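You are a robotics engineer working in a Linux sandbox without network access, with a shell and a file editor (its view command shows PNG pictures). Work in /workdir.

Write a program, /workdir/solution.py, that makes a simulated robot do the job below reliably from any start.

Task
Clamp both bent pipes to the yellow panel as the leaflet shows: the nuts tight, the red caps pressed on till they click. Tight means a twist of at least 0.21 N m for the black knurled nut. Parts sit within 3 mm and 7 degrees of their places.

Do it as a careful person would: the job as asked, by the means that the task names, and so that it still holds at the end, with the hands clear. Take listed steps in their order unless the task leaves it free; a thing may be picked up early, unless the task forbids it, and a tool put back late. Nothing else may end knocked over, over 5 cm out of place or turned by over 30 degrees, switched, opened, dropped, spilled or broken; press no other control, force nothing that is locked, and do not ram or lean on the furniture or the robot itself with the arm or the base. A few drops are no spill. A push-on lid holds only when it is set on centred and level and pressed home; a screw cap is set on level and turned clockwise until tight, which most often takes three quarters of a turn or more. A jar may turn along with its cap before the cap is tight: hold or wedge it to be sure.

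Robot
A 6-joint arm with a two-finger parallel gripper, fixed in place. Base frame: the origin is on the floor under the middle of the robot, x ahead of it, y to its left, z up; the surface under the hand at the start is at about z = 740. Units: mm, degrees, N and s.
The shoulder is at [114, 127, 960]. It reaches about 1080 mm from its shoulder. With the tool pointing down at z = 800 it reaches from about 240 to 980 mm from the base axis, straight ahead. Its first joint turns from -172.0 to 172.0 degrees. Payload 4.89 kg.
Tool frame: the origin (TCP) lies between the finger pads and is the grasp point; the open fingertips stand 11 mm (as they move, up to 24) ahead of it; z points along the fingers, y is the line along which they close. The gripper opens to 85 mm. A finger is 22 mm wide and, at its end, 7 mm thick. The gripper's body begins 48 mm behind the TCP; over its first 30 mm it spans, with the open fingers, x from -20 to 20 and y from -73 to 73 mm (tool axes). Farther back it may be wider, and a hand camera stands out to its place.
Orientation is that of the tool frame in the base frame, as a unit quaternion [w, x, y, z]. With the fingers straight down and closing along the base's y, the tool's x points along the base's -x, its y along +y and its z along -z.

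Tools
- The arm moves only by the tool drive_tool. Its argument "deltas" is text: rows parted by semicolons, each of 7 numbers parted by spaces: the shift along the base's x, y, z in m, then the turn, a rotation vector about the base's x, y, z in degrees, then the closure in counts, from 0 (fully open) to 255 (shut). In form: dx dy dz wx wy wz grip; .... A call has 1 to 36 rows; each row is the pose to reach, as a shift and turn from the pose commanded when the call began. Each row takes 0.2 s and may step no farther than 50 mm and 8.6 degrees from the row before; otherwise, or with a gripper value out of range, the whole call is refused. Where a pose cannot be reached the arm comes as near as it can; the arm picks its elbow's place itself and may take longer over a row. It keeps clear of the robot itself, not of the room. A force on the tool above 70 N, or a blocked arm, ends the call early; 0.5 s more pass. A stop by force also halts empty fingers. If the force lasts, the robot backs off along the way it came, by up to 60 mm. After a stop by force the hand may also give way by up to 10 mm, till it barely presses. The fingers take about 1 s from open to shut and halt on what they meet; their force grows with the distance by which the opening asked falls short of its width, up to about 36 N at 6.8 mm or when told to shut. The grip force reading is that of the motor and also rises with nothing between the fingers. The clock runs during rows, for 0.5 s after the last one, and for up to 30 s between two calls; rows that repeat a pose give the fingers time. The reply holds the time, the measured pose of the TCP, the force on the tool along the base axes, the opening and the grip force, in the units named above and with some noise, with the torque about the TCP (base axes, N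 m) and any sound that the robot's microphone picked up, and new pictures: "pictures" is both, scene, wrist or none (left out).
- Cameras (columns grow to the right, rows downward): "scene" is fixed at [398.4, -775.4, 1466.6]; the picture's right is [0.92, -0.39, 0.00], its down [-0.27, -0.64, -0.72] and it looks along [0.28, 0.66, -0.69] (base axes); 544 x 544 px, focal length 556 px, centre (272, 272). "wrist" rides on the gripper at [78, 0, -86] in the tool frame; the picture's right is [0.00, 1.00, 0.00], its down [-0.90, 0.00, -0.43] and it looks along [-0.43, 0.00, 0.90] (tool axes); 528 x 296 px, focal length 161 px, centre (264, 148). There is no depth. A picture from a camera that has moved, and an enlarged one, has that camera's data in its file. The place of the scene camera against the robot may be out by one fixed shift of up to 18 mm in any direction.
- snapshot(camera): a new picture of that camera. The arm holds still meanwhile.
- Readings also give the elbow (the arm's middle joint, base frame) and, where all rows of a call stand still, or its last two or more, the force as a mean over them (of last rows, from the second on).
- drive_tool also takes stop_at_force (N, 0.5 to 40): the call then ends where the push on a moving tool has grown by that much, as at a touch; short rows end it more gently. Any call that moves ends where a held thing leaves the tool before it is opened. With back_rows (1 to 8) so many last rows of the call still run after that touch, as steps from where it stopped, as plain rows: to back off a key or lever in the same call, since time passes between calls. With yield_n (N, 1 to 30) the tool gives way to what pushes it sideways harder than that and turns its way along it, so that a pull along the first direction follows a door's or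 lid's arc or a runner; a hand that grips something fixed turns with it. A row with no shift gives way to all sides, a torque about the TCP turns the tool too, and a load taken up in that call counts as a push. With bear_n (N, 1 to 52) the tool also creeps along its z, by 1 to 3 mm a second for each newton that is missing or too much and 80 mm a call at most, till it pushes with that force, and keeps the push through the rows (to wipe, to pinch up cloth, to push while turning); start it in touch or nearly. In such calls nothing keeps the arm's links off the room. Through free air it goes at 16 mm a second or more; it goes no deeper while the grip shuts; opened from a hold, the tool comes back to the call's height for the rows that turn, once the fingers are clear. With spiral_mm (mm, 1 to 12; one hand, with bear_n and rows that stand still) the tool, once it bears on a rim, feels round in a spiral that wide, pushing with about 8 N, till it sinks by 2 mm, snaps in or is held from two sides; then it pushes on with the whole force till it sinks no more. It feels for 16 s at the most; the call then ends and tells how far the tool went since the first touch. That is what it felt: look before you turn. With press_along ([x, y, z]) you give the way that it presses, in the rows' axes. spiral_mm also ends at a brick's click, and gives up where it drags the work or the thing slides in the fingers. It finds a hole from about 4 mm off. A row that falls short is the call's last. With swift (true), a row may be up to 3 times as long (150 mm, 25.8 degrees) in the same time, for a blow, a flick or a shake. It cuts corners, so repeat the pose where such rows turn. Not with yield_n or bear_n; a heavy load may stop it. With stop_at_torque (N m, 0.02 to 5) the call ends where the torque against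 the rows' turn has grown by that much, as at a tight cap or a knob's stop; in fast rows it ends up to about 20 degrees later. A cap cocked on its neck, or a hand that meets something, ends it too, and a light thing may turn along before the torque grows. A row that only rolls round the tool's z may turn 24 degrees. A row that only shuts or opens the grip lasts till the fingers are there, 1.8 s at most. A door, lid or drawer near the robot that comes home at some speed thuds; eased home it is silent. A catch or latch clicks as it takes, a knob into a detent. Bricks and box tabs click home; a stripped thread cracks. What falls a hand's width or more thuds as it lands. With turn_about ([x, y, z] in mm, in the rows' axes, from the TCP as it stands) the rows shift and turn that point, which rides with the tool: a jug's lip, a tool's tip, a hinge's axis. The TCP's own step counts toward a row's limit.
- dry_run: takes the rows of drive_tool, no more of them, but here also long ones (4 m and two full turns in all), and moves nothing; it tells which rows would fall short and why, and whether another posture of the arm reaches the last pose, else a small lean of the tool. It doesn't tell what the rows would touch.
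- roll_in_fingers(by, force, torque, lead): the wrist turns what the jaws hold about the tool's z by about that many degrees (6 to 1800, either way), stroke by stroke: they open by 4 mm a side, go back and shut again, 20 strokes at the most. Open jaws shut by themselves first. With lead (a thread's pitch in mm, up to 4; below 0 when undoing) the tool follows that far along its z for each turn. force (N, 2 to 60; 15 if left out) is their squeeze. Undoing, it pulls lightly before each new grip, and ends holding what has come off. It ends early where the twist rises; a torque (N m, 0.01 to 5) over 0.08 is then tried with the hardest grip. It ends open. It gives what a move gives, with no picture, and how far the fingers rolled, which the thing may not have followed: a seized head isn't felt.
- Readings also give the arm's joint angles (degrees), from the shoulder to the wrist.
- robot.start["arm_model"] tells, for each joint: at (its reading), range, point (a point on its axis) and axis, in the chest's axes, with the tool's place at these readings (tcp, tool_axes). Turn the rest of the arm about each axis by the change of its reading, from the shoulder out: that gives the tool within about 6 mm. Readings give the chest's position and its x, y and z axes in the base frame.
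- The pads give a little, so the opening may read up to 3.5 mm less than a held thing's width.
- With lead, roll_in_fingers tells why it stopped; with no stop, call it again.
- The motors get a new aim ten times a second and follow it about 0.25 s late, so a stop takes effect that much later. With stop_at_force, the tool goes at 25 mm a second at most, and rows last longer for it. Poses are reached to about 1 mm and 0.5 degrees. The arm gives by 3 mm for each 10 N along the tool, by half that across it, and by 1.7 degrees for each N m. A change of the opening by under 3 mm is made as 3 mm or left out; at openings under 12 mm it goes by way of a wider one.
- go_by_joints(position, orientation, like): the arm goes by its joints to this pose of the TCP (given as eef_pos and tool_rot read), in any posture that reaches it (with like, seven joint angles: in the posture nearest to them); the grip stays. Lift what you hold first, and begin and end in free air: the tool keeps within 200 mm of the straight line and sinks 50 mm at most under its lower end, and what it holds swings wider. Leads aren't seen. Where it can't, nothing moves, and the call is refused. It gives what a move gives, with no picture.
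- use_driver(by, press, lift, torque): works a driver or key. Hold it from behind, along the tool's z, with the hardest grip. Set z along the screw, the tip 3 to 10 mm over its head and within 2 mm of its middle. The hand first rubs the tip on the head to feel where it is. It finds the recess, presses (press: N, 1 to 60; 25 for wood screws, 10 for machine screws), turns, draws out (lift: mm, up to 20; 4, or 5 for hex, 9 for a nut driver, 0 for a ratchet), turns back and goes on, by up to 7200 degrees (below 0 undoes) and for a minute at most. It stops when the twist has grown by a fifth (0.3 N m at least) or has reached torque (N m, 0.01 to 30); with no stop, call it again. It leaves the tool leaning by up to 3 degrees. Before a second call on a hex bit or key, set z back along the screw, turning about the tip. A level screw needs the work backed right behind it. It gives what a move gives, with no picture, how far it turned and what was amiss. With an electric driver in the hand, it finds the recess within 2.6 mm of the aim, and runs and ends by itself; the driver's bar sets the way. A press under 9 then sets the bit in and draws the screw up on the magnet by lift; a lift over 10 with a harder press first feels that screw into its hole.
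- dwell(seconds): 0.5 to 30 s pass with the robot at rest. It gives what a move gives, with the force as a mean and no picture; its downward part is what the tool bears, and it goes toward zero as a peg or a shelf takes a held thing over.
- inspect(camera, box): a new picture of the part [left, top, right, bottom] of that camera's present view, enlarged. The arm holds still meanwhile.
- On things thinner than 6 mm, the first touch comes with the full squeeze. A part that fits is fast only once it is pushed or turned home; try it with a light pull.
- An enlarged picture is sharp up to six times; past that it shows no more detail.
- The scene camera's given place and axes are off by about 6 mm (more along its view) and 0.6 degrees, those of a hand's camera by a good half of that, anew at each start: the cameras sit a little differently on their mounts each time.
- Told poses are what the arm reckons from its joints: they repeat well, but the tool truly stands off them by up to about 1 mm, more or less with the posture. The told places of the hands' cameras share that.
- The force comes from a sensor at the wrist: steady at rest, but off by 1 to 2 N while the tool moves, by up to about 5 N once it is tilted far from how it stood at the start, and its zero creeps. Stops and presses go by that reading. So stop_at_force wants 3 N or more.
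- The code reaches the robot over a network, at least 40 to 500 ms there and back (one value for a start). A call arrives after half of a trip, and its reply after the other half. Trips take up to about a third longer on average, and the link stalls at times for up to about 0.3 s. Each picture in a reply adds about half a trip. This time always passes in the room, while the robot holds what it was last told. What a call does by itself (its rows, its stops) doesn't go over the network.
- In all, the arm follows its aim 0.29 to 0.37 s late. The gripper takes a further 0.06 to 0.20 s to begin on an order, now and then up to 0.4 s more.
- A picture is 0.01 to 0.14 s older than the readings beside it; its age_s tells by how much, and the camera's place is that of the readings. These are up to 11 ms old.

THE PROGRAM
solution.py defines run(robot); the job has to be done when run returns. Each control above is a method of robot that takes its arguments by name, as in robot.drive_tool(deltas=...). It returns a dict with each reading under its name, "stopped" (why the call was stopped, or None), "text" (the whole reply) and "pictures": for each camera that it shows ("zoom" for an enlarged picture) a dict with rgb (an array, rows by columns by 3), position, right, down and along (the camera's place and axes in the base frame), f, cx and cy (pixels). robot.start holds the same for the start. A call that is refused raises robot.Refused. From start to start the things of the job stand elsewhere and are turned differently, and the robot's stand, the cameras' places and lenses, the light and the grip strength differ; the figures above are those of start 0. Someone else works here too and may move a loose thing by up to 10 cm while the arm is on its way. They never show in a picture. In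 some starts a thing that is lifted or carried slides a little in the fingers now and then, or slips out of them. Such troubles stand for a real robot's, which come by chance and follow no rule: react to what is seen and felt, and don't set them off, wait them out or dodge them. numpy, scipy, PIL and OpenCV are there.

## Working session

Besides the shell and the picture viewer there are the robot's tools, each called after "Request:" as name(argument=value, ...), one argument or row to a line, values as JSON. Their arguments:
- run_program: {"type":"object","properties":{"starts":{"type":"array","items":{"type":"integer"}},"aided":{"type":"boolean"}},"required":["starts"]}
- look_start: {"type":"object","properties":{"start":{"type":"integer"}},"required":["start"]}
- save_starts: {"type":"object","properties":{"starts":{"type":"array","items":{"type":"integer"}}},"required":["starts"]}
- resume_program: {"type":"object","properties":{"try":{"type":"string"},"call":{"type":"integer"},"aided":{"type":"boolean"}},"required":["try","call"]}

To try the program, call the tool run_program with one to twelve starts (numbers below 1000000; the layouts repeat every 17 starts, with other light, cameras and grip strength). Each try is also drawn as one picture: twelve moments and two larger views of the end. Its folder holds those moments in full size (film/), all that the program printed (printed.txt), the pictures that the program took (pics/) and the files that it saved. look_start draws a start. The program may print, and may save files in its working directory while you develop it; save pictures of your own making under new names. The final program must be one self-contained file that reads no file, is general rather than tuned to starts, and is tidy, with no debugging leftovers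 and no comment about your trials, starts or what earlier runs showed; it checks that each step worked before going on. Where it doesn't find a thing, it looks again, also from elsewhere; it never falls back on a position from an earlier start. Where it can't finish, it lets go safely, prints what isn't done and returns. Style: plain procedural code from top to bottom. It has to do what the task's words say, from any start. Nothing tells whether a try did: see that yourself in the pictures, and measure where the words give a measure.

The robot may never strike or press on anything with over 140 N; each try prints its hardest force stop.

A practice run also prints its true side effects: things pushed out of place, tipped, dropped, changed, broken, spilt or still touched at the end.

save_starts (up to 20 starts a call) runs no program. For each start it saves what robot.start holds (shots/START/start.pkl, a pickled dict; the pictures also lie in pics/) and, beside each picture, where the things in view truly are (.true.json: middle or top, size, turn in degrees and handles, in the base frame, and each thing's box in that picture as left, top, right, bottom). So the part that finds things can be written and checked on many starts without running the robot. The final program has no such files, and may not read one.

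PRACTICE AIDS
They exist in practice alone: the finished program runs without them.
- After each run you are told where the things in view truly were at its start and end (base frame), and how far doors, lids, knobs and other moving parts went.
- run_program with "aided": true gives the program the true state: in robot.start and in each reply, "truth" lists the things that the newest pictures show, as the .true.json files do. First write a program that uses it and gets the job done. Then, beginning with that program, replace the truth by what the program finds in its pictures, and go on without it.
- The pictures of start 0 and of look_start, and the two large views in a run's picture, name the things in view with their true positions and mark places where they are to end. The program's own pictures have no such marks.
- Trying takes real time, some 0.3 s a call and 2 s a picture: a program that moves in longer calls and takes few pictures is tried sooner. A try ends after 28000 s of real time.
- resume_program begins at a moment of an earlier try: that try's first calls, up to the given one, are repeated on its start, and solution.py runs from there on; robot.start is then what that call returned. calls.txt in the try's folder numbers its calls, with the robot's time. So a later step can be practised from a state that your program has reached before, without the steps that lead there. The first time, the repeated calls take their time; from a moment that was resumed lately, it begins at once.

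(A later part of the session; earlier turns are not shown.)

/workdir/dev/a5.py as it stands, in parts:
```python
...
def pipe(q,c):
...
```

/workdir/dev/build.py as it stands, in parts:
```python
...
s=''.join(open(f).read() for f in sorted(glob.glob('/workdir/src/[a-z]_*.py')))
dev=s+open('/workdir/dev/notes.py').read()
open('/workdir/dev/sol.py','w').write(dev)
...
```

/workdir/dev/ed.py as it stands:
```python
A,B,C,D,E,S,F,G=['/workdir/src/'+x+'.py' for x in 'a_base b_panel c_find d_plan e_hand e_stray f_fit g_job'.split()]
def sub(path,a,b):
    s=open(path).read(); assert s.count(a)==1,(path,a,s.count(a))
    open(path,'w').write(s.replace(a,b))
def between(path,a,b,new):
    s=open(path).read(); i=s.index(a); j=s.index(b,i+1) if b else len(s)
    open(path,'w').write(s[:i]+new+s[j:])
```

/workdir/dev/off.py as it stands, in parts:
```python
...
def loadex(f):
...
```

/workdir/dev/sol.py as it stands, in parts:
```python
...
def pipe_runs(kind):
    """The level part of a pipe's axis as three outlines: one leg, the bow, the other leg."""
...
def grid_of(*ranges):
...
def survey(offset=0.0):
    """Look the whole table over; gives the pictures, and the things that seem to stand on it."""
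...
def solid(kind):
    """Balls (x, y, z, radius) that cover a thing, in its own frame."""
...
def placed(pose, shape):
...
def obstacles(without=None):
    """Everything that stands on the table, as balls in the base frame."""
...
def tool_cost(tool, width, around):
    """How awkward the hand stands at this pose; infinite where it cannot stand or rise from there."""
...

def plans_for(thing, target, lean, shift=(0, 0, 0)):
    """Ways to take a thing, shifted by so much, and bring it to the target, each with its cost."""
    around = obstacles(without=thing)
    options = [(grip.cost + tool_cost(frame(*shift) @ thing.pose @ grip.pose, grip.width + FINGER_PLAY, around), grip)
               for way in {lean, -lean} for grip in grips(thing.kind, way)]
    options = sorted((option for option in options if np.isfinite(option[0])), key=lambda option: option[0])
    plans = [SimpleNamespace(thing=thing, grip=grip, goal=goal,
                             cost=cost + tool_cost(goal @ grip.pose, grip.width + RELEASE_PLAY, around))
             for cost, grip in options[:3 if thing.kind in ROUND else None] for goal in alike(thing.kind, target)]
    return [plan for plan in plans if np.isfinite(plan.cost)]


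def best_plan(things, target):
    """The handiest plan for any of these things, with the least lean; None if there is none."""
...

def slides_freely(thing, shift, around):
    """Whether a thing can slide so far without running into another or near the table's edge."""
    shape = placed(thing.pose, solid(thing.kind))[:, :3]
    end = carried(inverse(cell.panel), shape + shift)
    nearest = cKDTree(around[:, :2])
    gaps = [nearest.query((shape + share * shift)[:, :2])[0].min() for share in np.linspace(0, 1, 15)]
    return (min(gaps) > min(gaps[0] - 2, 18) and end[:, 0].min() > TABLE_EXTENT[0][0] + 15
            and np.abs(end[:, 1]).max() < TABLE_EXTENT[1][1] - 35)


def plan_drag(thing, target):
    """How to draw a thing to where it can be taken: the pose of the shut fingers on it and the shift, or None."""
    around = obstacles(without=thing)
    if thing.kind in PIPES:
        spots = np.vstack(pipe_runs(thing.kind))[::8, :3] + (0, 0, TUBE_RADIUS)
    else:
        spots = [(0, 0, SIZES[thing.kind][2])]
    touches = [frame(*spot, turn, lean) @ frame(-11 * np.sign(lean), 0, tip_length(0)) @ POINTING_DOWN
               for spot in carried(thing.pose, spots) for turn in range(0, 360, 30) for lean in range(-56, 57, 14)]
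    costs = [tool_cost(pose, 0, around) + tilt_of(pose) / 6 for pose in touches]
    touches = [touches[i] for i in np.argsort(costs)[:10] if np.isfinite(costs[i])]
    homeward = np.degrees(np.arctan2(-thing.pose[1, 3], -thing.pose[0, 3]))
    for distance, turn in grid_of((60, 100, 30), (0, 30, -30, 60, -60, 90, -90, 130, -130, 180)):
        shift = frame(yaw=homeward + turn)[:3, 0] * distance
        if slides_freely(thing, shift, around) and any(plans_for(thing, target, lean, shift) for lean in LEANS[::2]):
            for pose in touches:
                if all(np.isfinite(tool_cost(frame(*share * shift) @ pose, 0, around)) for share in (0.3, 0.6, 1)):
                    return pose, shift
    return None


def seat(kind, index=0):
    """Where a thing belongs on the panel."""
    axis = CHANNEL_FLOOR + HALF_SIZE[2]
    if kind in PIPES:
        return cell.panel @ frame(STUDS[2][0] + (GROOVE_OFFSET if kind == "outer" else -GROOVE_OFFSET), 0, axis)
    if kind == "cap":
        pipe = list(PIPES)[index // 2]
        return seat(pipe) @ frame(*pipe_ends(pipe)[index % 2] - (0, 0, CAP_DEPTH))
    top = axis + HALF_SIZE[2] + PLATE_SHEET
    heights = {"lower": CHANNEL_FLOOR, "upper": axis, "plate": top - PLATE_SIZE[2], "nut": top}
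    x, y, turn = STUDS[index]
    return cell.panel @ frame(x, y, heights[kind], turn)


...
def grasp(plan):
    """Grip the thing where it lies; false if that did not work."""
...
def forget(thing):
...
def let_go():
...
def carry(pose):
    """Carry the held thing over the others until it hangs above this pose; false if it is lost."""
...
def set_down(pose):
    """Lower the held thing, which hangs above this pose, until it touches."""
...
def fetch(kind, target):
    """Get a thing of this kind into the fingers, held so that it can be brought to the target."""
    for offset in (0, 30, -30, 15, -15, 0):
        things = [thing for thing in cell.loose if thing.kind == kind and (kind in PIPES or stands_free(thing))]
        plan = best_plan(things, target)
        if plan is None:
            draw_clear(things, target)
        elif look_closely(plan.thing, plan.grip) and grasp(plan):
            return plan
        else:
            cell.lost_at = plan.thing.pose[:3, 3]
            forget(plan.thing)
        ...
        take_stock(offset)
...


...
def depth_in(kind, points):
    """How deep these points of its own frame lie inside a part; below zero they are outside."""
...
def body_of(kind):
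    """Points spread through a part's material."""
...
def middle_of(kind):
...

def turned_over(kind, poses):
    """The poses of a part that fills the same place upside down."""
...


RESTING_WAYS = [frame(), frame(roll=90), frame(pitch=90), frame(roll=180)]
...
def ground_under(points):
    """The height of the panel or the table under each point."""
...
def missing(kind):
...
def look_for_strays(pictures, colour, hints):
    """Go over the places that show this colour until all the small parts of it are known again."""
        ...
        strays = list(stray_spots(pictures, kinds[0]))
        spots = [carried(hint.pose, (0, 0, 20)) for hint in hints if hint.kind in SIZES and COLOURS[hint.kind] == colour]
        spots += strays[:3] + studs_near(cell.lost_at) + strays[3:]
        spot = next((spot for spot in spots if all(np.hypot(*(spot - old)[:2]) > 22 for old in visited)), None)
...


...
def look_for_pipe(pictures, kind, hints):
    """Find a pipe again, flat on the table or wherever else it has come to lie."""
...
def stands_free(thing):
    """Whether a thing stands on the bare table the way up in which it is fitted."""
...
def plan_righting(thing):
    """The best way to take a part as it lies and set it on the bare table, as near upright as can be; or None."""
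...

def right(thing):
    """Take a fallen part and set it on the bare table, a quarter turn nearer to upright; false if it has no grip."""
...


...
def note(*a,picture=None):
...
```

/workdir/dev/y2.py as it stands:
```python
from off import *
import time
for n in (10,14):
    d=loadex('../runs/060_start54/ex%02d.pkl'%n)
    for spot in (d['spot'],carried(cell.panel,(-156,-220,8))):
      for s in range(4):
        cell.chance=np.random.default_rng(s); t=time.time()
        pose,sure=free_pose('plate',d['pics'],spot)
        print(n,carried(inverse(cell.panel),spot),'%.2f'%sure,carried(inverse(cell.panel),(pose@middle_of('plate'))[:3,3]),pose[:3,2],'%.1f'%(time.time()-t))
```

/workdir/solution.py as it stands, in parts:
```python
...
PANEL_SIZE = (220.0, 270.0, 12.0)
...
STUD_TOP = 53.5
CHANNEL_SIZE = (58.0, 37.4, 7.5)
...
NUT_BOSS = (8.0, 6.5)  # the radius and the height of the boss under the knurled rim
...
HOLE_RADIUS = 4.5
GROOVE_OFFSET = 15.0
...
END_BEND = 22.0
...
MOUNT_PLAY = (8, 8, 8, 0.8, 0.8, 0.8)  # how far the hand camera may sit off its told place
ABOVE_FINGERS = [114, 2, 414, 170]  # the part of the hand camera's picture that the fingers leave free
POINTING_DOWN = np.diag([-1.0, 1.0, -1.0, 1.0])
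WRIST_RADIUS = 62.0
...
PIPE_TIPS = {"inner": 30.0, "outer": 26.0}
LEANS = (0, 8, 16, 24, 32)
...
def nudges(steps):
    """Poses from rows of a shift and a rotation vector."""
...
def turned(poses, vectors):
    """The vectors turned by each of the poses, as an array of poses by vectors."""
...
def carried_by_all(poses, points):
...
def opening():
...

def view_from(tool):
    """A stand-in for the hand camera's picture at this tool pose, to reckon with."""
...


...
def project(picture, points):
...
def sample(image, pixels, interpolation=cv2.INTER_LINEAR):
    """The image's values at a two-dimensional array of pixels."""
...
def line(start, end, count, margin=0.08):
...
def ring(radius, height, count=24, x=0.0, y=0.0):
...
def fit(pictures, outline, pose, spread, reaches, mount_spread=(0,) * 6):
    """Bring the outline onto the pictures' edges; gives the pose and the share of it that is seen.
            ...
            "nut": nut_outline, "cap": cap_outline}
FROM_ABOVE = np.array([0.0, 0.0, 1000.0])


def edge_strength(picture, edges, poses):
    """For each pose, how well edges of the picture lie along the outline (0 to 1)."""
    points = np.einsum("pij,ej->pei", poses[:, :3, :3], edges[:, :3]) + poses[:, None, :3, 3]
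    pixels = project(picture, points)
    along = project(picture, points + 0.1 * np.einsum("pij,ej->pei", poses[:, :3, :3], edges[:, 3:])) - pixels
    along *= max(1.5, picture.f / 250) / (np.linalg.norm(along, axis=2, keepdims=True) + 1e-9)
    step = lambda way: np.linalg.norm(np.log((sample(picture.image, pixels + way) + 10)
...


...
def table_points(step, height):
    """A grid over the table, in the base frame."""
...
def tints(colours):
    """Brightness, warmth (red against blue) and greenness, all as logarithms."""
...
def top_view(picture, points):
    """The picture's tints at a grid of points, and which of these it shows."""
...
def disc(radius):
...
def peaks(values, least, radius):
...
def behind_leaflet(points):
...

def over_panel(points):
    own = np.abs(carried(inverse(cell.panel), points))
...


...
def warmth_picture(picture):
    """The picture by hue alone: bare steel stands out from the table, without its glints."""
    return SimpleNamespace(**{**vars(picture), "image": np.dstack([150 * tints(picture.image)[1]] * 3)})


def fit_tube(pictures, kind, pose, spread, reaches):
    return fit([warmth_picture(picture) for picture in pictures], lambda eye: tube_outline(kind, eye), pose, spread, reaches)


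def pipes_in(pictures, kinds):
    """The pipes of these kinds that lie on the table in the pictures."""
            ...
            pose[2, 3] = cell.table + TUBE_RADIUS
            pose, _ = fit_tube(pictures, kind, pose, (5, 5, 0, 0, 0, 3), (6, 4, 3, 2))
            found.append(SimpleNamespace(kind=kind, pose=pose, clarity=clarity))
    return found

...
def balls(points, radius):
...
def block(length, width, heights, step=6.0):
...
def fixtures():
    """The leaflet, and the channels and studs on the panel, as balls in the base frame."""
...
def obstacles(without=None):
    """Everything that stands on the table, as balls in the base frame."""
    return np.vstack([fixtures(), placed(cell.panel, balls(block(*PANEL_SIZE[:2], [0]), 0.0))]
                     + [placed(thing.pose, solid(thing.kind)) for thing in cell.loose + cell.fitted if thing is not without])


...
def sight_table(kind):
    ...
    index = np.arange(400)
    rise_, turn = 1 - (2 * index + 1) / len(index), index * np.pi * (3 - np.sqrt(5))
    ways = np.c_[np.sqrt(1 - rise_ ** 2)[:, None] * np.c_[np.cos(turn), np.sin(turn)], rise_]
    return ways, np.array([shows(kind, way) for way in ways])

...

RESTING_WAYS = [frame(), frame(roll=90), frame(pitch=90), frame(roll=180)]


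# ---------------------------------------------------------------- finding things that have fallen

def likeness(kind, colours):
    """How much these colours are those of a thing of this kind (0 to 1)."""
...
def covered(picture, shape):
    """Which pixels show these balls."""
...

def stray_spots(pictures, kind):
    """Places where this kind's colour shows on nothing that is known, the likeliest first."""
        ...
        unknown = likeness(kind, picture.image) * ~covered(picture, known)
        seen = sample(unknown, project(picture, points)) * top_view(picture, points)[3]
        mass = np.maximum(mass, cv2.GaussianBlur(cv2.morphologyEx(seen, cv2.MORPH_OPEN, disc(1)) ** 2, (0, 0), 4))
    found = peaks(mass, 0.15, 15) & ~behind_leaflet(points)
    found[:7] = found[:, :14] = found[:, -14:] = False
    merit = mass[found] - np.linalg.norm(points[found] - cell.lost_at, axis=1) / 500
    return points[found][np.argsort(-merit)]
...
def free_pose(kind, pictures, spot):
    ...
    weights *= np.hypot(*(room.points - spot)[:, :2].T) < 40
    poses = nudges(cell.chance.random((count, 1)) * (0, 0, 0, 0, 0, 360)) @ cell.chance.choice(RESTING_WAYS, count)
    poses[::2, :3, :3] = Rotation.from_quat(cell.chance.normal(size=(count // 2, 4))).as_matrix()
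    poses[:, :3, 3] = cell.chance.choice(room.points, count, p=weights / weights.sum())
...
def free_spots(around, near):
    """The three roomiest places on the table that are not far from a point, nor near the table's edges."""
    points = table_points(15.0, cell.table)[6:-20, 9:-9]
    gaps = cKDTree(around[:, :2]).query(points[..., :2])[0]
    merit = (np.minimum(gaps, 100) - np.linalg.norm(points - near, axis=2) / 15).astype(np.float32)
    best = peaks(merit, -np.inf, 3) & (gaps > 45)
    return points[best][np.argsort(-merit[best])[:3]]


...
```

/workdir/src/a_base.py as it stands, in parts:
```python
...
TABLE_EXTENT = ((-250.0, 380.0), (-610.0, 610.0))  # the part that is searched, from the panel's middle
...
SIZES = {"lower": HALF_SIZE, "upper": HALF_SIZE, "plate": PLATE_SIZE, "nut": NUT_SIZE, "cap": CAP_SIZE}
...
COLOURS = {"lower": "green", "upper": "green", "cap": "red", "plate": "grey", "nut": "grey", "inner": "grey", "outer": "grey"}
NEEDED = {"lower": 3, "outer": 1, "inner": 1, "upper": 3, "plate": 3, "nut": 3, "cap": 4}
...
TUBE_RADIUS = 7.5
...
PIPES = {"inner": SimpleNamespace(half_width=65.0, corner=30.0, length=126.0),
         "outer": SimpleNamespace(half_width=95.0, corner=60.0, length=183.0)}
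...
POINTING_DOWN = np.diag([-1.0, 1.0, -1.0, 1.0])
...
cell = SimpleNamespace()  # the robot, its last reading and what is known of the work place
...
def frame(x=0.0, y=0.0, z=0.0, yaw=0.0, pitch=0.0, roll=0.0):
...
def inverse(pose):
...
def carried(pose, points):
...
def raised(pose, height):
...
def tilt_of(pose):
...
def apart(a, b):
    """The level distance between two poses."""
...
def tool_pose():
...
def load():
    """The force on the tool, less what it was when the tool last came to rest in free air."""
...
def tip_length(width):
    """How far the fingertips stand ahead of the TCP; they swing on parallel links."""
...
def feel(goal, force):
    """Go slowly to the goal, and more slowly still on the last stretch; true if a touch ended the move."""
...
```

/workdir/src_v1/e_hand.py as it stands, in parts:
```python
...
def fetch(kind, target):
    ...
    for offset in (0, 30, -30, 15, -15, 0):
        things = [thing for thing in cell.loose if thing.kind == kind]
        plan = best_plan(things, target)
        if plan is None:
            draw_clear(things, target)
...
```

```bash
cd /workdir/dev && cat > /tmp/e6.py <<'EOF'
import sys; sys.path.insert(0,'/workdir/dev')
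from ed import *
between(S,'def right(thing):',None,'''def right(plan):
    """Take a fallen part and set it on the bare table, a quarter turn nearer to upright; gives where it should lie now."""
    thing = plan.thing
    note("RIGHT", thing.kind, thing.pose[:3, 2], plan.cost, plan.grip.width, tilt_of(thing.pose @ plan.grip.pose), tilt_of(plan.goal @ plan.grip.pose), plan.goal[:3, 2], plan.goal[:3, 3])  # DEV
    cell.lost_at = thing.pose[:3, 3]
    if grasp(plan):
        stuck = feel(raised(tool_pose(), 60), 15)
        if not stuck and carry(plan.goal):
            set_down(plan.goal)
            thing.pose, cell.lost_at = plan.goal, plan.goal[:3, 3]
        let_go()
    forget(thing)
    return thing


def unmoved(old, new):
    return stands_free(old) and old.kind == new.kind and apart(old.pose, new.pose) < 4


def take_stock(offset=0.0):
    """Find all loose things again, and stand those that have fallen upright on the bare table."""
    hints = []
    for _ in range(12):
        pictures, seen = survey(offset)
        hints += [new for new in seen if not any(unmoved(old, new) for old in cell.loose)]
        cell.loose = [old for old in cell.loose if any(unmoved(old, new) for new in seen)]
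        for kind in filter(missing, PIPES):
            look_for_pipe(pictures, kind, hints)
        for colour in ("green", "red", "grey"):
            look_for_strays(pictures, colour, hints)
        fallen = [thing for thing in cell.loose if thing.kind in SIZES and not stands_free(thing)]
        note("STOCK", [kind for kind in NEEDED if missing(kind)], [thing.kind for thing in fallen])  # DEV
        fallen.sort(key=lambda thing: -centre_of(thing)[2])
        plan = next(filter(None, map(plan_righting, fallen)), None)
        if plan is None:
            return
        hints = [right(plan)]
''')
sub(S,'''        spots = [carried(hint.pose, (0, 0, 20)) for hint in hints if hint.kind in SIZES and COLOURS[hint.kind] == colour]
''','''        spots = [np.array([*centre_of(hint)[:2], cell.table + 20]) for hint in hints
                 if hint.kind in SIZES and COLOURS[hint.kind] == colour]
''')
sub(S,'''def turned_over(kind''','''def centre_of(thing):
    return (thing.pose @ middle_of(thing.kind))[:3, 3]


def turned_over(kind''')
sub(D,'''def plans_for(thing, target, lean, shift=(0, 0, 0)):
    """Ways to take a thing, shifted by so much, and bring it to the target, each with its cost."""''','''def plans_for(thing, target, lean):
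    """Ways to take a thing and bring it to the target, each with its cost."""''')
sub(D,'tool_cost(frame(*shift) @ thing.pose @ grip.pose','tool_cost(thing.pose @ grip.pose')
between(D,'def slides_freely','def seat(','''def slides_freely(thing, shift, around):
    """Whether a thing can slide so far without running into another or near the table's edge."""
    shape = placed(thing.pose, solid(thing.kind))[:, :3]
    end = carried(inverse(cell.panel), shape + shift)
    nearest = cKDTree(around[around[:, 2] + around[:, 3] > shape[:, 2].min() + 2, :2])
    gaps = [nearest.query((shape + share * shift)[:, :2])[0].min() for share in np.linspace(0, 1, 15)]
    return (min(gaps) > min(gaps[0] - 2, 18) and end[:, 0].min() > TABLE_EXTENT[0][0] + 15
            and np.abs(end[:, 1]).max() < TABLE_EXTENT[1][1] - 35)


def can_be_taken(thing, shift, target):
    """Whether a thing, if it were shifted by so much, could be brought to the target or else stood upright."""
    lying, thing.pose = thing.pose, frame(*shift) @ thing.pose
    plan = best_plan([thing], target) if thing.kind in PIPES or stands_free(thing) else plan_righting(thing)
    thing.pose = lying
    return plan is not None


def drag_spots(thing):
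    """Points on top of a thing at which the fingertips may draw it along."""
    if thing.kind in PIPES:
        return carried(thing.pose, np.vstack(pipe_runs(thing.kind))[::8, :3]) + (0, 0, TUBE_RADIUS)
    centre, body = centre_of(thing), carried(thing.pose, body_of(thing.kind))
    return [(*centre[:2], 1 + body[np.hypot(*(body - centre)[:, :2].T) < 13, 2].max())]


def plan_drag(thing, target):
    """How to draw a thing to where it can be taken: the pose of the shut fingers on it and the shift, or None."""
    around = obstacles(without=thing)
    touches = [frame(*spot, turn, lean) @ frame(-11 * np.sign(lean), 0, tip_length(0)) @ POINTING_DOWN
               for spot in drag_spots(thing) for turn in range(0, 360, 30) for lean in range(-56, 57, 14)]
    costs = [tool_cost(pose, 0, around) + tilt_of(pose) / 6 for pose in touches]
    touches = [touches[i] for i in np.argsort(costs)[:10] if np.isfinite(costs[i])]
    homeward = np.degrees(np.arctan2(-thing.pose[1, 3], -thing.pose[0, 3]))
    for distance, turn in grid_of((60, 100, 30), (0, 30, -30, 60, -60, 90, -90, 130, -130, 180)):
        shift = frame(yaw=homeward + turn)[:3, 0] * distance
        free = [pose for pose in touches
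                if all(np.isfinite(tool_cost(frame(*share * shift) @ pose, 0, around)) for share in (0.3, 0.6, 1))]
        if free and slides_freely(thing, shift, around) and can_be_taken(thing, shift, target):
            return free[0], shift
    return None


''')
sub(E,'''        things = [thing for thing in cell.loose if thing.kind == kind and (kind in PIPES or stands_free(thing))]
        plan = best_plan(things, target)
''','''        things = [thing for thing in cell.loose if thing.kind == kind]
        plan = best_plan([thing for thing in things if kind in PIPES or stands_free(thing)], target)
''')
EOF
python3 /tmp/e6.py; python3 build.py; cat > y7.py <<'EOF'
# parts lying on / next to the assembled panel: is there a grip, else a drag?
from off import *
import time,sys
d=loadex('../runs/060_start54/ex%s.pkl'%sys.argv[2]); cell.chance=np.random.default_rng(0)
cell.start=pickle.load(open('../shots/1/start.pkl','rb'))
rng=np.random.default_rng(5); base=list(cell.loose)
for kind in sys.argv[1].split(','):
    for _ in range(24):
        R=RESTING_WAYS[rng.integers(4)]
        while 1:
            m=cell.panel@frame(rng.uniform(-140,110),rng.uniform(-165,165),0,rng.uniform(0,360))@R
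            g=float(ground_under(m[:3,3])); m[2,3]=g+np.linalg.norm(m[2,:3]*SIZES[kind])/2
            th=SimpleNamespace(kind=kind,pose=m@inverse(middle_of(kind))); cell.loose=base
            O=obstacles(); O=O[O[:,2]>g+1]
            if (depth_in(kind,carried(inverse(th.pose),O[:,:3]))+O[:,3]).max()<-.5: break
        cell.loose=base+[th]
        s='%s %s %s:'%(kind,carried(inverse(cell.panel),m[:3,3]).round(),th.pose[:3,2].round(1)); t=time.time()
        pl=best_plan([th],seat(kind)) if stands_free(th) else plan_righting(th)
        if pl is None:
            dr=plan_drag(th,seat(kind)); s+=' NOGRIP '+(str((round(tilt_of(dr[0])),dr[1])) if dr else 'NODRAG')
        else: s+=' %.0f up%.0f'%(pl.cost,pl.goal[2,2])
        print(s,'%.1f s'%(time.time()-t),flush=True)
EOF
export OMP_NUM_THREADS=1 OPENBLAS_NUM_THREADS=1
timeout 550 python3 y7.py cap,nut 16 > /tmp/o1 & timeout 550 python3 y7.py upper,plate 06 > /tmp/o2; wait; cat /tmp/o1 /tmp/o2
```

```text
cap [-127.  -38.   -2.] [-0.8  0.5  0. ]: 55 up1 0.7 s
cap [-129. -149.   -3.] [-0. -0. -1.]: 37 up0 2.6 s
cap [-81. -21.   8.] [0. 0. 1.]: 27 up1 4.1 s
cap [ 84. 114.  10.] [-0.8  0.6  0. ]: 57 up1 0.8 s
cap [-72. 125.  10.] [0.9 0.4 0. ]: 41 up0 3.0 s
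cap [ 30. 122.  10.] [ 1.  -0.1  0. ]: 40 up-0 2.3 s
cap [  78. -159.   -2.] [-0.3 -1.   0. ]: 43 up1 0.8 s
cap [-140.    1.   -3.] [ 0.  0. -1.]: 40 up-0 2.8 s
cap [-103.   66.    8.] [ 0.  0. -1.]: 46 up-0 2.8 s
cap [ -81. -160.   -3.] [0. 0. 1.]: 17 up1 0.4 s
cap [  20. -130.    8.] [-0.  0. -1.]: 41 up0 2.7 s
cap [ 19. -41.   8.] [0. 0. 1.]: 58 up1 4.4 s
cap [38. 37.  8.] [0. 0. 1.]: NOGRIP (14, array([-53.37, -27.42,   0.  ])) 9.7 s
cap [108.  74.   8.] [0. 0. 1.]: 26 up1 4.0 s
cap [ 38. 115.   8.] [0. 0. 1.]: 29 up1 4.0 s
cap [-2. -7.  8.] [0. 0. 1.]: 28 up1 4.1 s
cap [ -39. -165.   -2.] [-0.9  0.5  0. ]: 21 up-0 2.0 s
cap [-58. 161.  -2.] [ 0.9 -0.4  0. ]: 26 up0 2.4 s
cap [-101.  -31.    8.] [ 0. -0. -1.]: 45 up-0 3.3 s
cap [ 75. 109.   8.] [ 0. -0. -1.]: 47 up-0 2.5 s
cap [-75.  -3.  10.] [-0.3  0.9  0. ]: 21 up-0 3.1 s
cap [ -28. -146.   -2.] [1. 0. 0.]: 40 up0 3.0 s
cap [-20. -15.   8.] [-0.  0. -1.]: 52 up-0 2.6 s
cap [-40.  31.   8.] [0. 0. 1.]: 36 up1 4.0 s
nut [-130. -116.    3.] [0.2 1.  0. ]: 17 up0 2.9 s
nut [ -89. -149.    3.] [0.2 1.  0. ]: 27 up0 2.7 s
nut [-127. -151.   -4.] [0. 0. 1.]: 14 up1 0.3 s
nut [-1. -3. 15.] [-0.8 -0.6  0. ]: 17 up0 3.8 s
nut [-9. 21. 15.] [0. 1. 0.]: 22 up-0 2.7 s
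nut [ 47. 150.   3.] [-0.3  1.   0. ]: 32 up1 0.8 s
nut [ -75. -150.   -4.] [ 0. -0. -1.]: 40 up0 1.8 s
nut [-78. 119.  15.] [ 0.9 -0.5  0. ]: 24 up0 3.4 s
nut [ 91. -99.  15.] [-1.   0.1  0. ]: 21 up-0 3.5 s
nut [-117.  144.    3.] [-0.7  0.7  0. ]: 31 up1 0.9 s
nut [-140. -145.    3.] [0.2 1.  0. ]: 16 up0 2.9 s
nut [-36.  34.   8.] [0. 0. 1.]: 28 up1 4.1 s
nut [-79.  37.  15.] [-0.5 -0.9  0. ]: 37 up1 1.0 s
nut [ -13. -131.    8.] [-0. -0. -1.]: 44 up0 1.9 s
nut [-46. 125.  15.] [-0.9  0.5  0. ]: 23 up0 3.6 s
nut [-47. -46.   8.] [ 0. -0. -1.]: NOGRIP NODRAG 4.4 s
nut [ -29. -157.    3.] [0.6 0.8 0. ]: 21 up0 2.6 s
nut [  90. -121.   15.] [0.7 0.7 0. ]: 15 up-0 3.0 s
nut [-135. -143.   -4.] [0. 0. 1.]: 15 up1 0.4 s
nut [-78. 130.   8.] [-0. -0. -1.]: 51 up0 2.1 s
nut [-57. -25.  15.] [0.7 0.8 0. ]: 21 up-0 3.4 s
nut [12. 22.  8.] [0. 0. 1.]: 25 up1 4.4 s
nut [-61. 128.   8.] [-0.  0. -1.]: 58 up-0 2.2 s
nut [ 100. -119.   15.] [-1.  -0.2  0. ]: 34 up1 0.9 s
upper [-127.  -38.   16.] [-0.8  0.5  0. ]: 24 up1 1.6 s
upper [104. 131.   9.] [-0. -0. -1.]: 24 up-0 1.3 s
upper [-103.   66.    9.] [0. 0. 1.]: 23 up1 2.2 s
upper [ 13. 146.   3.] [-0.1 -1.   0. ]: 42 up1 1.4 s
upper [  62. -115.   28.] [-0.2 -1.   0. ]: 24 up1 2.6 s
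upper [-20. 151.  16.] [-0.4  0.9  0. ]: 25 up1 0.9 s
upper [-140.  -26.    3.] [-0.7  0.7  0. ]: 25 up1 1.0 s
upper [ 107. -103.   15.] [-0.9 -0.4  0. ]: 18 up0 3.6 s
upper [  67. -119.    9.] [0. 0. 1.]: 17 up1 2.8 s
upper [-75.  -3.   9.] [0. 0. 1.]: 17 up1 3.1 s
upper [-126. -164.   16.] [0.3 0.9 0. ]: 17 up-0 2.4 s
upper [-20. -15.   9.] [0. 0. 1.]: 18 up1 2.5 s
upper [-130. -116.    3.] [ 1.  -0.2  0. ]: 20 up0 3.3 s
upper [-82. 122.   9.] [-0.  0. -1.]: 26 up-0 1.6 s
upper [-127. -151.    3.] [-0.2  1.   0. ]: 17 up-0 3.2 s
upper [-1. -3. 28.] [-0.8 -0.6  0. ]: 16 up0 5.3 s
upper [-9. 21. 15.] [0.1 1.  0. ]: 22 up-0 2.4 s
upper [ 47. 150.  16.] [-0.3  1.   0. ]: 25 up1 0.9 s
upper [-92.  59.   9.] [-0.  0. -1.]: 29 up-0 1.8 s
upper [ -3. -15.  15.] [1.  0.2 0. ]: 41 up1 0.7 s
upper [ 91. -99.  15.] [-1.   0.1  0. ]: 17 up-0 3.3 s
upper [-86. -27.  15.] [-0.6  0.8  0. ]: 53 up1 1.1 s
upper [  90. -131.    9.] [0. 0. 1.]: 17 up1 2.6 s
upper [  90. -121.    9.] [ 0.  0. -1.]: 24 up-0 1.3 s
plate [-112.  -30.   -7.] [0. 0. 1.]: NOGRIP NODRAG 0.4 s
plate [-135. -143.   -7.] [-0. -0. -1.]: 28 up-0 1.1 s
plate [-75.  -7.   5.] [ 0. -0. -1.]: 18 up-1 3.3 s
plate [-57. -25.  28.] [-0.8  0.7  0. ]: 30 up1 1.3 s
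plate [-14.  19.  18.] [-0.6  0.8  0. ]: 20 up-0 3.5 s
plate [-61. 128.  28.] [-1. -0.  0.]: 21 up-0 2.7 s
plate [-105.   93.    5.] [0. 0. 1.]: 25 up1 1.8 s
plate [-137.  165.   -7.] [-0. -0. -1.]: 25 up-0 1.0 s
plate [-91.  52.   5.] [0. 0. 1.]: 24 up1 2.1 s
plate [-126. -145.   16.] [ 0.9 -0.4  0. ]: 29 up1 0.8 s
plate [-136.  142.    6.] [ 1.  -0.1  0. ]: 20 up0 1.9 s
plate [-74.  28.   5.] [ 0. -0. -1.]: 21 up-1 3.2 s
plate [-48.  23.  28.] [-0.9 -0.4  0. ]: 47 up1 1.6 s
plate [-70.  77.   5.] [-0. -0. -1.]: NOGRIP NODRAG 2.1 s
plate [-64.   5.  18.] [ 0.4 -0.9  0. ]: 20 up0 3.6 s
plate [ 35. 164.  16.] [ 0.8 -0.6  0. ]: 31 up1 0.8 s
plate [-57.  27.   5.] [-0.  0. -1.]: 46 up-1 4.6 s
plate [-118.   64.   -7.] [-0.  0. -1.]: 29 up-0 1.6 s
plate [  44. -139.   -7.] [0. 0. 1.]: NOGRIP (14, array([-42.36, -42.49,   0.  ])) 0.9 s
plate [-122.  -62.   16.] [-0.9 -0.4  0. ]: 28 up1 1.6 s
plate [ 46. 131.  18.] [0.2 1.  0. ]: 37 up1 0.5 s
plate [-80. 136.  -7.] [0. 0. 1.]: NOGRIP NODRAG 0.4 s
plate [-87.  53.   5.] [0. 0. 1.]: 36 up1 3.1 s
plate [ 100. -158.   -7.] [0. 0. 1.]: 47 up1 0.2 s
```

```bash
cd /workdir/dev && cat > /tmp/e7.py <<'EOF'
import sys; sys.path.insert(0,'/workdir/dev')
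from ed import *
sub(C,'''def over_panel(points):''','''def well_on_table(points, near, side):
    """Which points lie at least so far inside the near edge and the side edges of the table."""
    ahead, beside, _ = np.moveaxis(carried(inverse(cell.panel), points), -1, 0)
    return (ahead > TABLE_EXTENT[0][0] + near) & (np.abs(beside) < TABLE_EXTENT[1][1] - side)


def over_panel(points):''')
sub(S,'''    found = peaks(mass, 0.15, 15) & ~behind_leaflet(points)
    found[:7] = found[:, :14] = found[:, -14:] = False
''','''    found = peaks(mass, 0.15, 15) & well_on_table(points, 13, 27) & ~behind_leaflet(points)
''')
sub(S,'''    points = table_points(15.0, cell.table)[6:-20, 9:-9]
    gaps = cKDTree(around[:, :2]).query(points[..., :2])[0]
    merit = (np.minimum(gaps, 100) - np.linalg.norm(points - near, axis=2) / 15).astype(np.float32)
    best = peaks(merit, -np.inf, 3) & (gaps > 45)
''','''    points = table_points(15.0, cell.table)
    gaps = cKDTree(around[:, :2]).query(points[..., :2])[0]
    gaps *= well_on_table(points, 85, 130) & (points[..., 0] < cell.panel[0, 3] + 70)
    merit = (np.minimum(gaps, 100) - np.linalg.norm(points - near, axis=2) / 15).astype(np.float32)
    best = peaks(merit, -np.inf, 3) & (gaps > 45)
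''')
sub(S,'''"""The three roomiest places on the table that are not far from a point, nor near the table's edges."""''','''"""The three roomiest places on the table that are not far from a point, nor near the edges or the leaflet."""''')
sub(D,'''    end = carried(inverse(cell.panel), shape + shift)
''','')
sub(D,'''    return (min(gaps) > min(gaps[0] - 2, 18) and end[:, 0].min() > TABLE_EXTENT[0][0] + 15
            and np.abs(end[:, 1]).max() < TABLE_EXTENT[1][1] - 35)
''','''    return min(gaps) > min(gaps[0] - 2, 18) and well_on_table(shape + shift, 15, 35).all()
''')
sub(S,'''    rise_, turn = 1 - (2 * index + 1) / len(index), index * np.pi * (3 - np.sqrt(5))
    ways = np.c_[np.sqrt(1 - rise_ ** 2)[:, None] * np.c_[np.cos(turn), np.sin(turn)], rise_]
''','''    height, turn = 1 - (2 * index + 1) / len(index), index * np.pi * (3 - np.sqrt(5))
    ways = np.c_[np.sqrt(1 - height ** 2)[:, None] * np.c_[np.cos(turn), np.sin(turn)], height]
''')
sub(S,'''RESTING_WAYS = [frame(), frame(roll=90), frame(pitch=90), frame(roll=180)]


''','')
sub(S,'''    poses = nudges(cell.chance.random((count, 1)) * (0, 0, 0, 0, 0, 360)) @ cell.chance.choice(RESTING_WAYS, count)
''','''    resting_ways = [frame(), frame(roll=90), frame(pitch=90), frame(roll=180)]
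    poses = nudges(cell.chance.random((count, 1)) * (0, 0, 0, 0, 0, 360)) @ cell.chance.choice(resting_ways, count)
''')
sub(C,'''FROM_ABOVE = np.array([0.0, 0.0, 1000.0])
''','')
sub(A,'''POINTING_DOWN = ''','''FROM_ABOVE = np.array([0.0, 0.0, 1000.0])  # an eye far over a thing
POINTING_DOWN = ''')
sub(C,'''    points = np.einsum("pij,ej->pei", poses[:, :3, :3], edges[:, :3]) + poses[:, None, :3, 3]
    pixels = project(picture, points)
    along = project(picture, points + 0.1 * np.einsum("pij,ej->pei", poses[:, :3, :3], edges[:, 3:])) - pixels
''','''    points = carried_by_all(poses, edges[:, :3])
    pixels = project(picture, points)
    along = project(picture, points + 0.1 * turned(poses, edges[:, 3:])) - pixels
''')
EOF
python3 /tmp/e7.py; python3 build.py final; cd ..; awk 'length>125 {print FILENAME": "FNR": "length}' solution.py | wc -l;  awk 'length>120' solution.py; python3 -m pyflakes solution.py 2>&1 | head; python3 - <<'EOF'
import re,ast
s=open('/workdir/solution.py').read()
t=ast.parse(s)
for n in t.body:
    names=[n.name] if isinstance(n,(ast.FunctionDef,ast.ClassDef)) else [x.id for tg in getattr(n,'targets',[]) for x in ast.walk(tg) if isinstance(x,ast.Name)]
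    for k in names:
        if len(re.findall(r'\b'+k+r'\b',s))<2: print('unused',k)
EOF
```

```text
8
COLOURS = {"lower": "green", "upper": "green", "cap": "red", "plate": "grey", "nut": "grey", "inner": "grey", "outer": "grey"}
    return posture.spare > 12 and abs(posture.roll) < 165 - max(0, tilt_of(pose) - LEANS[-1]) and -58 < posture.fold < 38
    rows = [" ".join(f"{n:.5f}" for n in (*np.divide(step[:3], 1000), *step[3:])) + f" {cell.closure}" for step in steps]
        poses.append(nudges([*(here[:3, 3] + share * shift), *lean]) @ frame(yaw=first_yaw + share * yaw) @ POINTING_DOWN)
    return SimpleNamespace(**{**vars(cell.first_view), "told": tool @ cell.camera_in_tool, "tool": tool, "opening": opening()})
    for thing in cell.fitted + [thing for thing in cell.loose if over_panel(thing.pose[:3, 3]) and not stands_free(thing)]:
        panel, support = fit(pictures, panel_outline, panel, (20, 20, 20, 0, 0, 5), (25, 18, 12, 8, 5, 3, 2), MOUNT_PLAY)
    leg = np.vstack([corner[5:], line((-pipe.corner, pipe.half_width, 0), (END_BEND - pipe.length, pipe.half_width, 0), 12)])
    return fit([warmth_picture(picture) for picture in pictures], lambda eye: tube_outline(kind, eye), pose, spread, reaches)
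        foot = [(NUT_BOSS[0], 0), (diameter / 2, NUT_BOSS[1])] if kind == "nut" else [(diameter / 2, 0), (diameter / 2, height / 2)]
    stud = np.vstack([balls(block(*CHANNEL_SIZE[:2], CHANNEL_SIZE[2:]), 0.0), balls(grid_of([0], [0], np.arange(STUD_TOP - 4, 0, -6)), 4.0)])
                     + [placed(thing.pose, solid(thing.kind)) for thing in cell.loose + cell.fitted if thing is not without])
        return [(x, y, 45.0, PIPE_TIPS[kind], np.sign(y) * (45 + skew) + flip, 2 * TUBE_RADIUS, abs(skew) / 3 + flip_cost)
    """Bring the fingers, opened this wide, down along their faces to a tool pose; true if they touch something before."""
        slides = tool @ pads @ nudges(grid_of(np.arange(-10, 11), [0], np.arange(-4, 9), [0], np.arange(-20, 21, 4), [0]))
        limits = [sides, radius - HOLE_RADIUS, np.hypot(x - GROOVE_OFFSET, z - height * (kind == "lower")) - TUBE_RADIUS]
    return [line(a, b, int(max(b - a) / 4) + 1) for a in corners for b in corners if np.sum(a != b) == 1 and sum(b - a) > 0]
    smooth = [line((x, y, low), (x, y, high), 2, 0.25) for radius, low, high in sides for x, y in ring(radius, 0)[:, :2]]
    for pixel, radius in zip(project(picture, shape[depths > 20, :3]), ((shape[:, 3] + 4.5) * picture.f / depths)[depths > 20]):
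    like = np.mean([sample(likeness(kind, picture.image) * np.where(covered(picture, known), 0.6, 1), project(picture, points))
    """The best of these ranked poses and their scores; each is handicapped by the better ones that are much the same."""
    """Random poses of a part near a spot: some fill the room of its colour, the others rest on the ground below that."""
    return max(((pose, score + 2 * support) for (pose, support), score in zip(fits, scores)), key=lambda result: result[1])
        seen = np.max([sample(band, project(picture, points)) * top_view(picture, points)[3] for picture, band in bands], axis=0)
    """For tool poses in a jaw's frame: the area that the pads hold of the part, and how far that lies off its middle."""
    return touching.mean(1) * len(face), np.linalg.norm(touching @ spots[:, ::2], axis=1) / np.maximum(touching.sum(1), 1)
                plans.append(SimpleNamespace(thing=thing, cost=cost, goal=goal, grip=SimpleNamespace(pose=jaw @ tools[i], width=width)))
    """Take a fallen part and set it on the bare table, a quarter turn nearer to upright; gives where it should lie now."""
python3.13: No module named pyflakes
```

```bash
cd /workdir && tail -3 runs/060_start55/solution.py; cat > /tmp/e8.py <<'EOF'
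import sys; sys.path.insert(0,'/workdir/dev')
from ed import *
sub(A,'''COLOURS = {"lower": "green", "upper": "green", "cap": "red", "plate": "grey", "nut": "grey", "inner": "grey", "outer": "grey"}
''','''COLOURS = {"lower": "green", "upper": "green", "cap": "red",
           "plate": "grey", "nut": "grey", "inner": "grey", "outer": "grey"}
''')
sub(A,'''    return posture.spare > 12 and abs(posture.roll) < 165 - max(0, tilt_of(pose) - LEANS[-1]) and -58 < posture.fold < 38
''','''    roll_limit = 165 - max(0, tilt_of(pose) - LEANS[-1])
    return posture.spare > 12 and abs(posture.roll) < roll_limit and -58 < posture.fold < 38
''')
sub(A,'''    rows = [" ".join(f"{n:.5f}" for n in (*np.divide(step[:3], 1000), *step[3:])) + f" {cell.closure}" for step in steps]
''','''    in_metres = np.divide(steps, (1000, 1000, 1000, 1, 1, 1))
    rows = [" ".join(f"{number:.5f}" for number in step) + f" {cell.closure}" for step in in_metres]
''')
sub(A,'''        poses.append(nudges([*(here[:3, 3] + share * shift), *lean]) @ frame(yaw=first_yaw + share * yaw) @ POINTING_DOWN)
''','''        upright = frame(yaw=first_yaw + share * yaw) @ POINTING_DOWN
        poses.append(nudges([*(here[:3, 3] + share * shift), *lean]) @ upright)
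''')
sub(A,'''    return SimpleNamespace(**{**vars(cell.first_view), "told": tool @ cell.camera_in_tool, "tool": tool, "opening": opening()})
''','''    return altered(cell.first_view, told=tool @ cell.camera_in_tool, tool=tool, opening=opening())
''')
sub(A,'''def view_from(tool):''','''def altered(picture, **changes):
    return SimpleNamespace(**{**vars(picture), **changes})


def view_from(tool):''')
sub(C,'''SimpleNamespace(**{**vars(picture), "image": np.dstack([150 * tints(picture.image)[1]] * 3)})''','''altered(picture, image=np.dstack([150 * tints(picture.image)[1]] * 3))''')
sub(B,'''    for thing in cell.fitted + [thing for thing in cell.loose if over_panel(thing.pose[:3, 3]) and not stands_free(thing)]:
''','''    riding = [thing for thing in cell.loose if over_panel(thing.pose[:3, 3]) and not stands_free(thing)]
    for thing in cell.fitted + riding:
''')
sub(B,'''        panel, support = fit(pictures, panel_outline, panel, (20, 20, 20, 0, 0, 5), (25, 18, 12, 8, 5, 3, 2), MOUNT_PLAY)
''','''        reaches = (25, 18, 12, 8, 5, 3, 2)
        panel, support = fit(pictures, panel_outline, panel, (20, 20, 20, 0, 0, 5), reaches, MOUNT_PLAY)
''')
sub(C,'''    leg = np.vstack([corner[5:], line((-pipe.corner, pipe.half_width, 0), (END_BEND - pipe.length, pipe.half_width, 0), 12)])
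''','''    straight = line((-pipe.corner, pipe.half_width, 0), (END_BEND - pipe.length, pipe.half_width, 0), 12)
    leg = np.vstack([corner[5:], straight])
''')
between(C,'def fit_tube(','def pipes_in','')
sub(C,'''            pose, _ = fit_tube(pictures, kind, pose, (5, 5, 0, 0, 0, 3), (6, 4, 3, 2))
''','''            by_hue = [warmth_picture(picture) for picture in pictures]
            pose, _ = fit(by_hue, partial(tube_outline, kind), pose, (5, 5, 0, 0, 0, 3), (6, 4, 3, 2))
''')
sub(D,'''        foot = [(NUT_BOSS[0], 0), (diameter / 2, NUT_BOSS[1])] if kind == "nut" else [(diameter / 2, 0), (diameter / 2, height / 2)]
        rings = foot + [(diameter / 2, height), (diameter / 4, height), (diameter / 4, 0)]
''','''        foot, waist = NUT_BOSS if kind == "nut" else (diameter / 2, height / 2)
        rings = [(foot, 0), (diameter / 2, waist), (diameter / 2, height), (diameter / 4, height), (diameter / 4, 0)]
''')
sub(D,'''    stud = np.vstack([balls(block(*CHANNEL_SIZE[:2], CHANNEL_SIZE[2:]), 0.0), balls(grid_of([0], [0], np.arange(STUD_TOP - 4, 0, -6)), 4.0)])
''','''    channel = balls(block(*CHANNEL_SIZE[:2], CHANNEL_SIZE[2:]), 0.0)
    stud = np.vstack([channel, balls(grid_of([0], [0], np.arange(STUD_TOP - 4, 0, -6)), 4.0)])
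''')
sub(D,'''    return np.vstack([fixtures(), placed(cell.panel, balls(block(*PANEL_SIZE[:2], [0]), 0.0))]
                     + [placed(thing.pose, solid(thing.kind)) for thing in cell.loose + cell.fitted if thing is not without])
''','''    things = [placed(thing.pose, solid(thing.kind)) for thing in cell.loose + cell.fitted if thing is not without]
    return np.vstack([fixtures(), placed(cell.panel, balls(block(*PANEL_SIZE[:2], [0]), 0.0))] + things)
''')
sub(D,'''        return [(x, y, 45.0, PIPE_TIPS[kind], np.sign(y) * (45 + skew) + flip, 2 * TUBE_RADIUS, abs(skew) / 3 + flip_cost)
                for x, y, _ in pipe_ends(kind) for skew in (0, -12, 12) for flip, flip_cost in ((180, 0), (0, 3))]
''','''        return [(x, y, 45.0, PIPE_TIPS[kind], np.sign(y) * (45 + skew) + flip, 2 * TUBE_RADIUS, abs(skew) / 3 + cost)
                for x, y, _ in pipe_ends(kind) for skew in (0, -12, 12) for flip, cost in ((180, 0), (0, 3))]
''')
sub(E,'''"""Bring the fingers, opened this wide, down along their faces to a tool pose; true if they touch something before."""''','''"""Lower the fingers, opened this wide, along their faces to a tool pose; true if they touch something before."""''')
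sub(E,'''        slides = tool @ pads @ nudges(grid_of(np.arange(-10, 11), [0], np.arange(-4, 9), [0], np.arange(-20, 21, 4), [0]))
''','''        slides = tool @ pads @ nudges(grid_of(range(-10, 11), [0], range(-4, 9), [0], range(-20, 21, 4), [0]))
''')
sub(S,'''        limits = [sides, radius - HOLE_RADIUS, np.hypot(x - GROOVE_OFFSET, z - height * (kind == "lower")) - TUBE_RADIUS]
''','''        groove = np.hypot(x - GROOVE_OFFSET, z - height * (kind == "lower")) - TUBE_RADIUS
        limits = [sides, radius - HOLE_RADIUS, groove]
''')
sub(S,'''    return [line(a, b, int(max(b - a) / 4) + 1) for a in corners for b in corners if np.sum(a != b) == 1 and sum(b - a) > 0]
''','''    neighbours = [(a, b) for a in corners for b in corners if np.sum(a != b) == 1 and sum(b - a) > 0]
    return [line(a, b, int(max(b - a) / 4) + 1) for a, b in neighbours]
''')
sub(S,'''    smooth = [line((x, y, low), (x, y, high), 2, 0.25) for radius, low, high in sides for x, y in ring(radius, 0)[:, :2]]
''','''    smooth = [line((x, y, low), (x, y, high), 2, 0.25)
              for radius, low, high in sides for x, y in ring(radius, 0)[:, :2]]
''')
sub(S,'''    for pixel, radius in zip(project(picture, shape[depths > 20, :3]), ((shape[:, 3] + 4.5) * picture.f / depths)[depths > 20]):
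''','''    shape, depths = shape[depths > 20], depths[depths > 20]
    for pixel, radius in zip(project(picture, shape[:, :3]), (shape[:, 3] + 4.5) * picture.f / depths):
''')
sub(S,'''    like = np.mean([sample(likeness(kind, picture.image) * np.where(covered(picture, known), 0.6, 1), project(picture, points))
                    for picture in pictures], axis=0)
''','''    like = 0.0
    for picture in pictures:
        colour = likeness(kind, picture.image) * np.where(covered(picture, known), 0.6, 1)
        like += sample(colour, project(picture, points)) / len(pictures)
''')
sub(S,'''"""The best of these ranked poses and their scores; each is handicapped by the better ones that are much the same."""''','''"""The best of these ranked poses, with their scores; each is handicapped by better ones that are like it."""''')
sub(S,'''"""Random poses of a part near a spot: some fill the room of its colour, the others rest on the ground below that."""''','''"""Random poses of a part near a spot: some fill the room of its colour, the others rest on the ground there."""''')
sub(S,'''    return max(((pose, score + 2 * support) for (pose, support), score in zip(fits, scores)), key=lambda result: result[1])
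''','''    sureness = scores + [2 * support for _, support in fits]
    return fits[sureness.argmax()][0], sureness.max()
''')
sub(S,'''        seen = np.max([sample(band, project(picture, points)) * top_view(picture, points)[3] for picture, band in bands], axis=0)
''','''        seen = np.max([on_grid(picture, band, points) for picture, band in bands], axis=0)
''')
sub(S,'''        seen = sample(unknown, project(picture, points)) * top_view(picture, points)[3]
        mass = np.maximum(mass, cv2.GaussianBlur(cv2.morphologyEx(seen, cv2.MORPH_OPEN, disc(1)) ** 2, (0, 0), 4))
''','''        seen = cv2.morphologyEx(on_grid(picture, unknown, points), cv2.MORPH_OPEN, disc(1))
        mass = np.maximum(mass, cv2.GaussianBlur(seen ** 2, (0, 0), 4))
''')
sub(S,'''def stray_spots(''','''def on_grid(picture, values, points):
    """Values, given for each pixel of a picture, at a grid of points; zero outside the picture."""
    return sample(values, project(picture, points)) * top_view(picture, points)[3]


def stray_spots(''')
sub(S,'''"""For tool poses in a jaw's frame: the area that the pads hold of the part, and how far that lies off its middle."""''','''"""For tool poses in a jaw's frame: the area that the pads hold, and how far that lies off the part's middle."""''')
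sub(S,'''    return touching.mean(1) * len(face), np.linalg.norm(touching @ spots[:, ::2], axis=1) / np.maximum(touching.sum(1), 1)
''','''    levers = np.linalg.norm(touching @ spots[:, ::2], axis=1) / np.maximum(touching.sum(1), 1)
    return touching.mean(1) * len(face), levers
''')
sub(S,'''                plans.append(SimpleNamespace(thing=thing, cost=cost, goal=goal, grip=SimpleNamespace(pose=jaw @ tools[i], width=width)))
''','''                grip = SimpleNamespace(pose=jaw @ tools[i], width=width)
                plans.append(SimpleNamespace(thing=thing, grip=grip, goal=goal, cost=cost))
''')
sub(S,'''"""Take a fallen part and set it on the bare table, a quarter turn nearer to upright; gives where it should lie now."""''','''"""Take a fallen part and set it on the bare table as planned; gives it, with the pose that it should have now."""''')
EOF
python3 /tmp/e8.py && python3 dev/build.py final && awk 'length>120' solution.py; cd dev; python3 y2.py | head -3; python3 y6.py cap 16 | head -4; cd ..; python3 dev/build.py dev; cat dev/x_slip.py >> solution.py; echo "DROPS.update(rate=0.35,kinds=None,panel=0.6,left=10)" >> solution.py
```

```text
    global tighten
    tighten=lambda index: None
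DROPS.update(rate=0.33,panel=0.5); skip_tighten()
10 [-154. -184.    8.] 2.55 [-160.26 -219.41   16.42] [-0.77  0.64  0.  ] 4.4
10 [-154. -184.    8.] 2.57 [-160.25 -219.4    16.43] [-0.77  0.64  0.  ] 4.4
10 [-154. -184.    8.] 2.57 [-160.25 -219.39   16.43] [-0.77  0.64  0.  ] 4.4
['cap', 'cap'] ['lower', 'lower', 'lower', 'outer', 'inner', 'upper', 'upper', 'upper', 'plate', 'plate', 'plate', 'nut', 'nut', 'nut', 'cap']
cap [ 54. 308.] [-0.  0. -1.]: [38 w21 -33>57 tips 1.4 1.6 up-0] [57 w21 -27>63 tips 2.7 4.0 up1] 2.0 s
cap [ -81. -455.] [-0.  0. -1.]: [39 w21 -30>60 tips 1.4 2.7 up-0] [44 w21 -33>57 tips 1.9 2.0 up1] 1.9 s
cap [-72. 474.] [ 0.  0. -1.]: [37 w21 61>-29 tips 2.2 1.5 up0] [47 w21 62>-28 tips 3.4 2.0 up1] 1.9 s
Traceback (most recent call last):
  File "/workdir/dev/y6.py", line 24, in <module>
    print(s,'%.1f s'%(time.time()-t),flush=True)
    ~~~~~^^^^^^^^^^^^^^^^^^^^^^^^^^^^^^^^^^^^^^^
BrokenPipeError: [Errno 32] Broken pipe
Exception ignored on flushing sys.stdout:
BrokenPipeError: [Errno 32] Broken pipe
```

```bash
cd /workdir && python3 dev/build.py dev; cat dev/x_slip.py >> solution.py; echo "DROPS.update(rate=0.33,kinds=None,panel=0.5,left=12)" >> solution.py
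```

```text
(no output)
```

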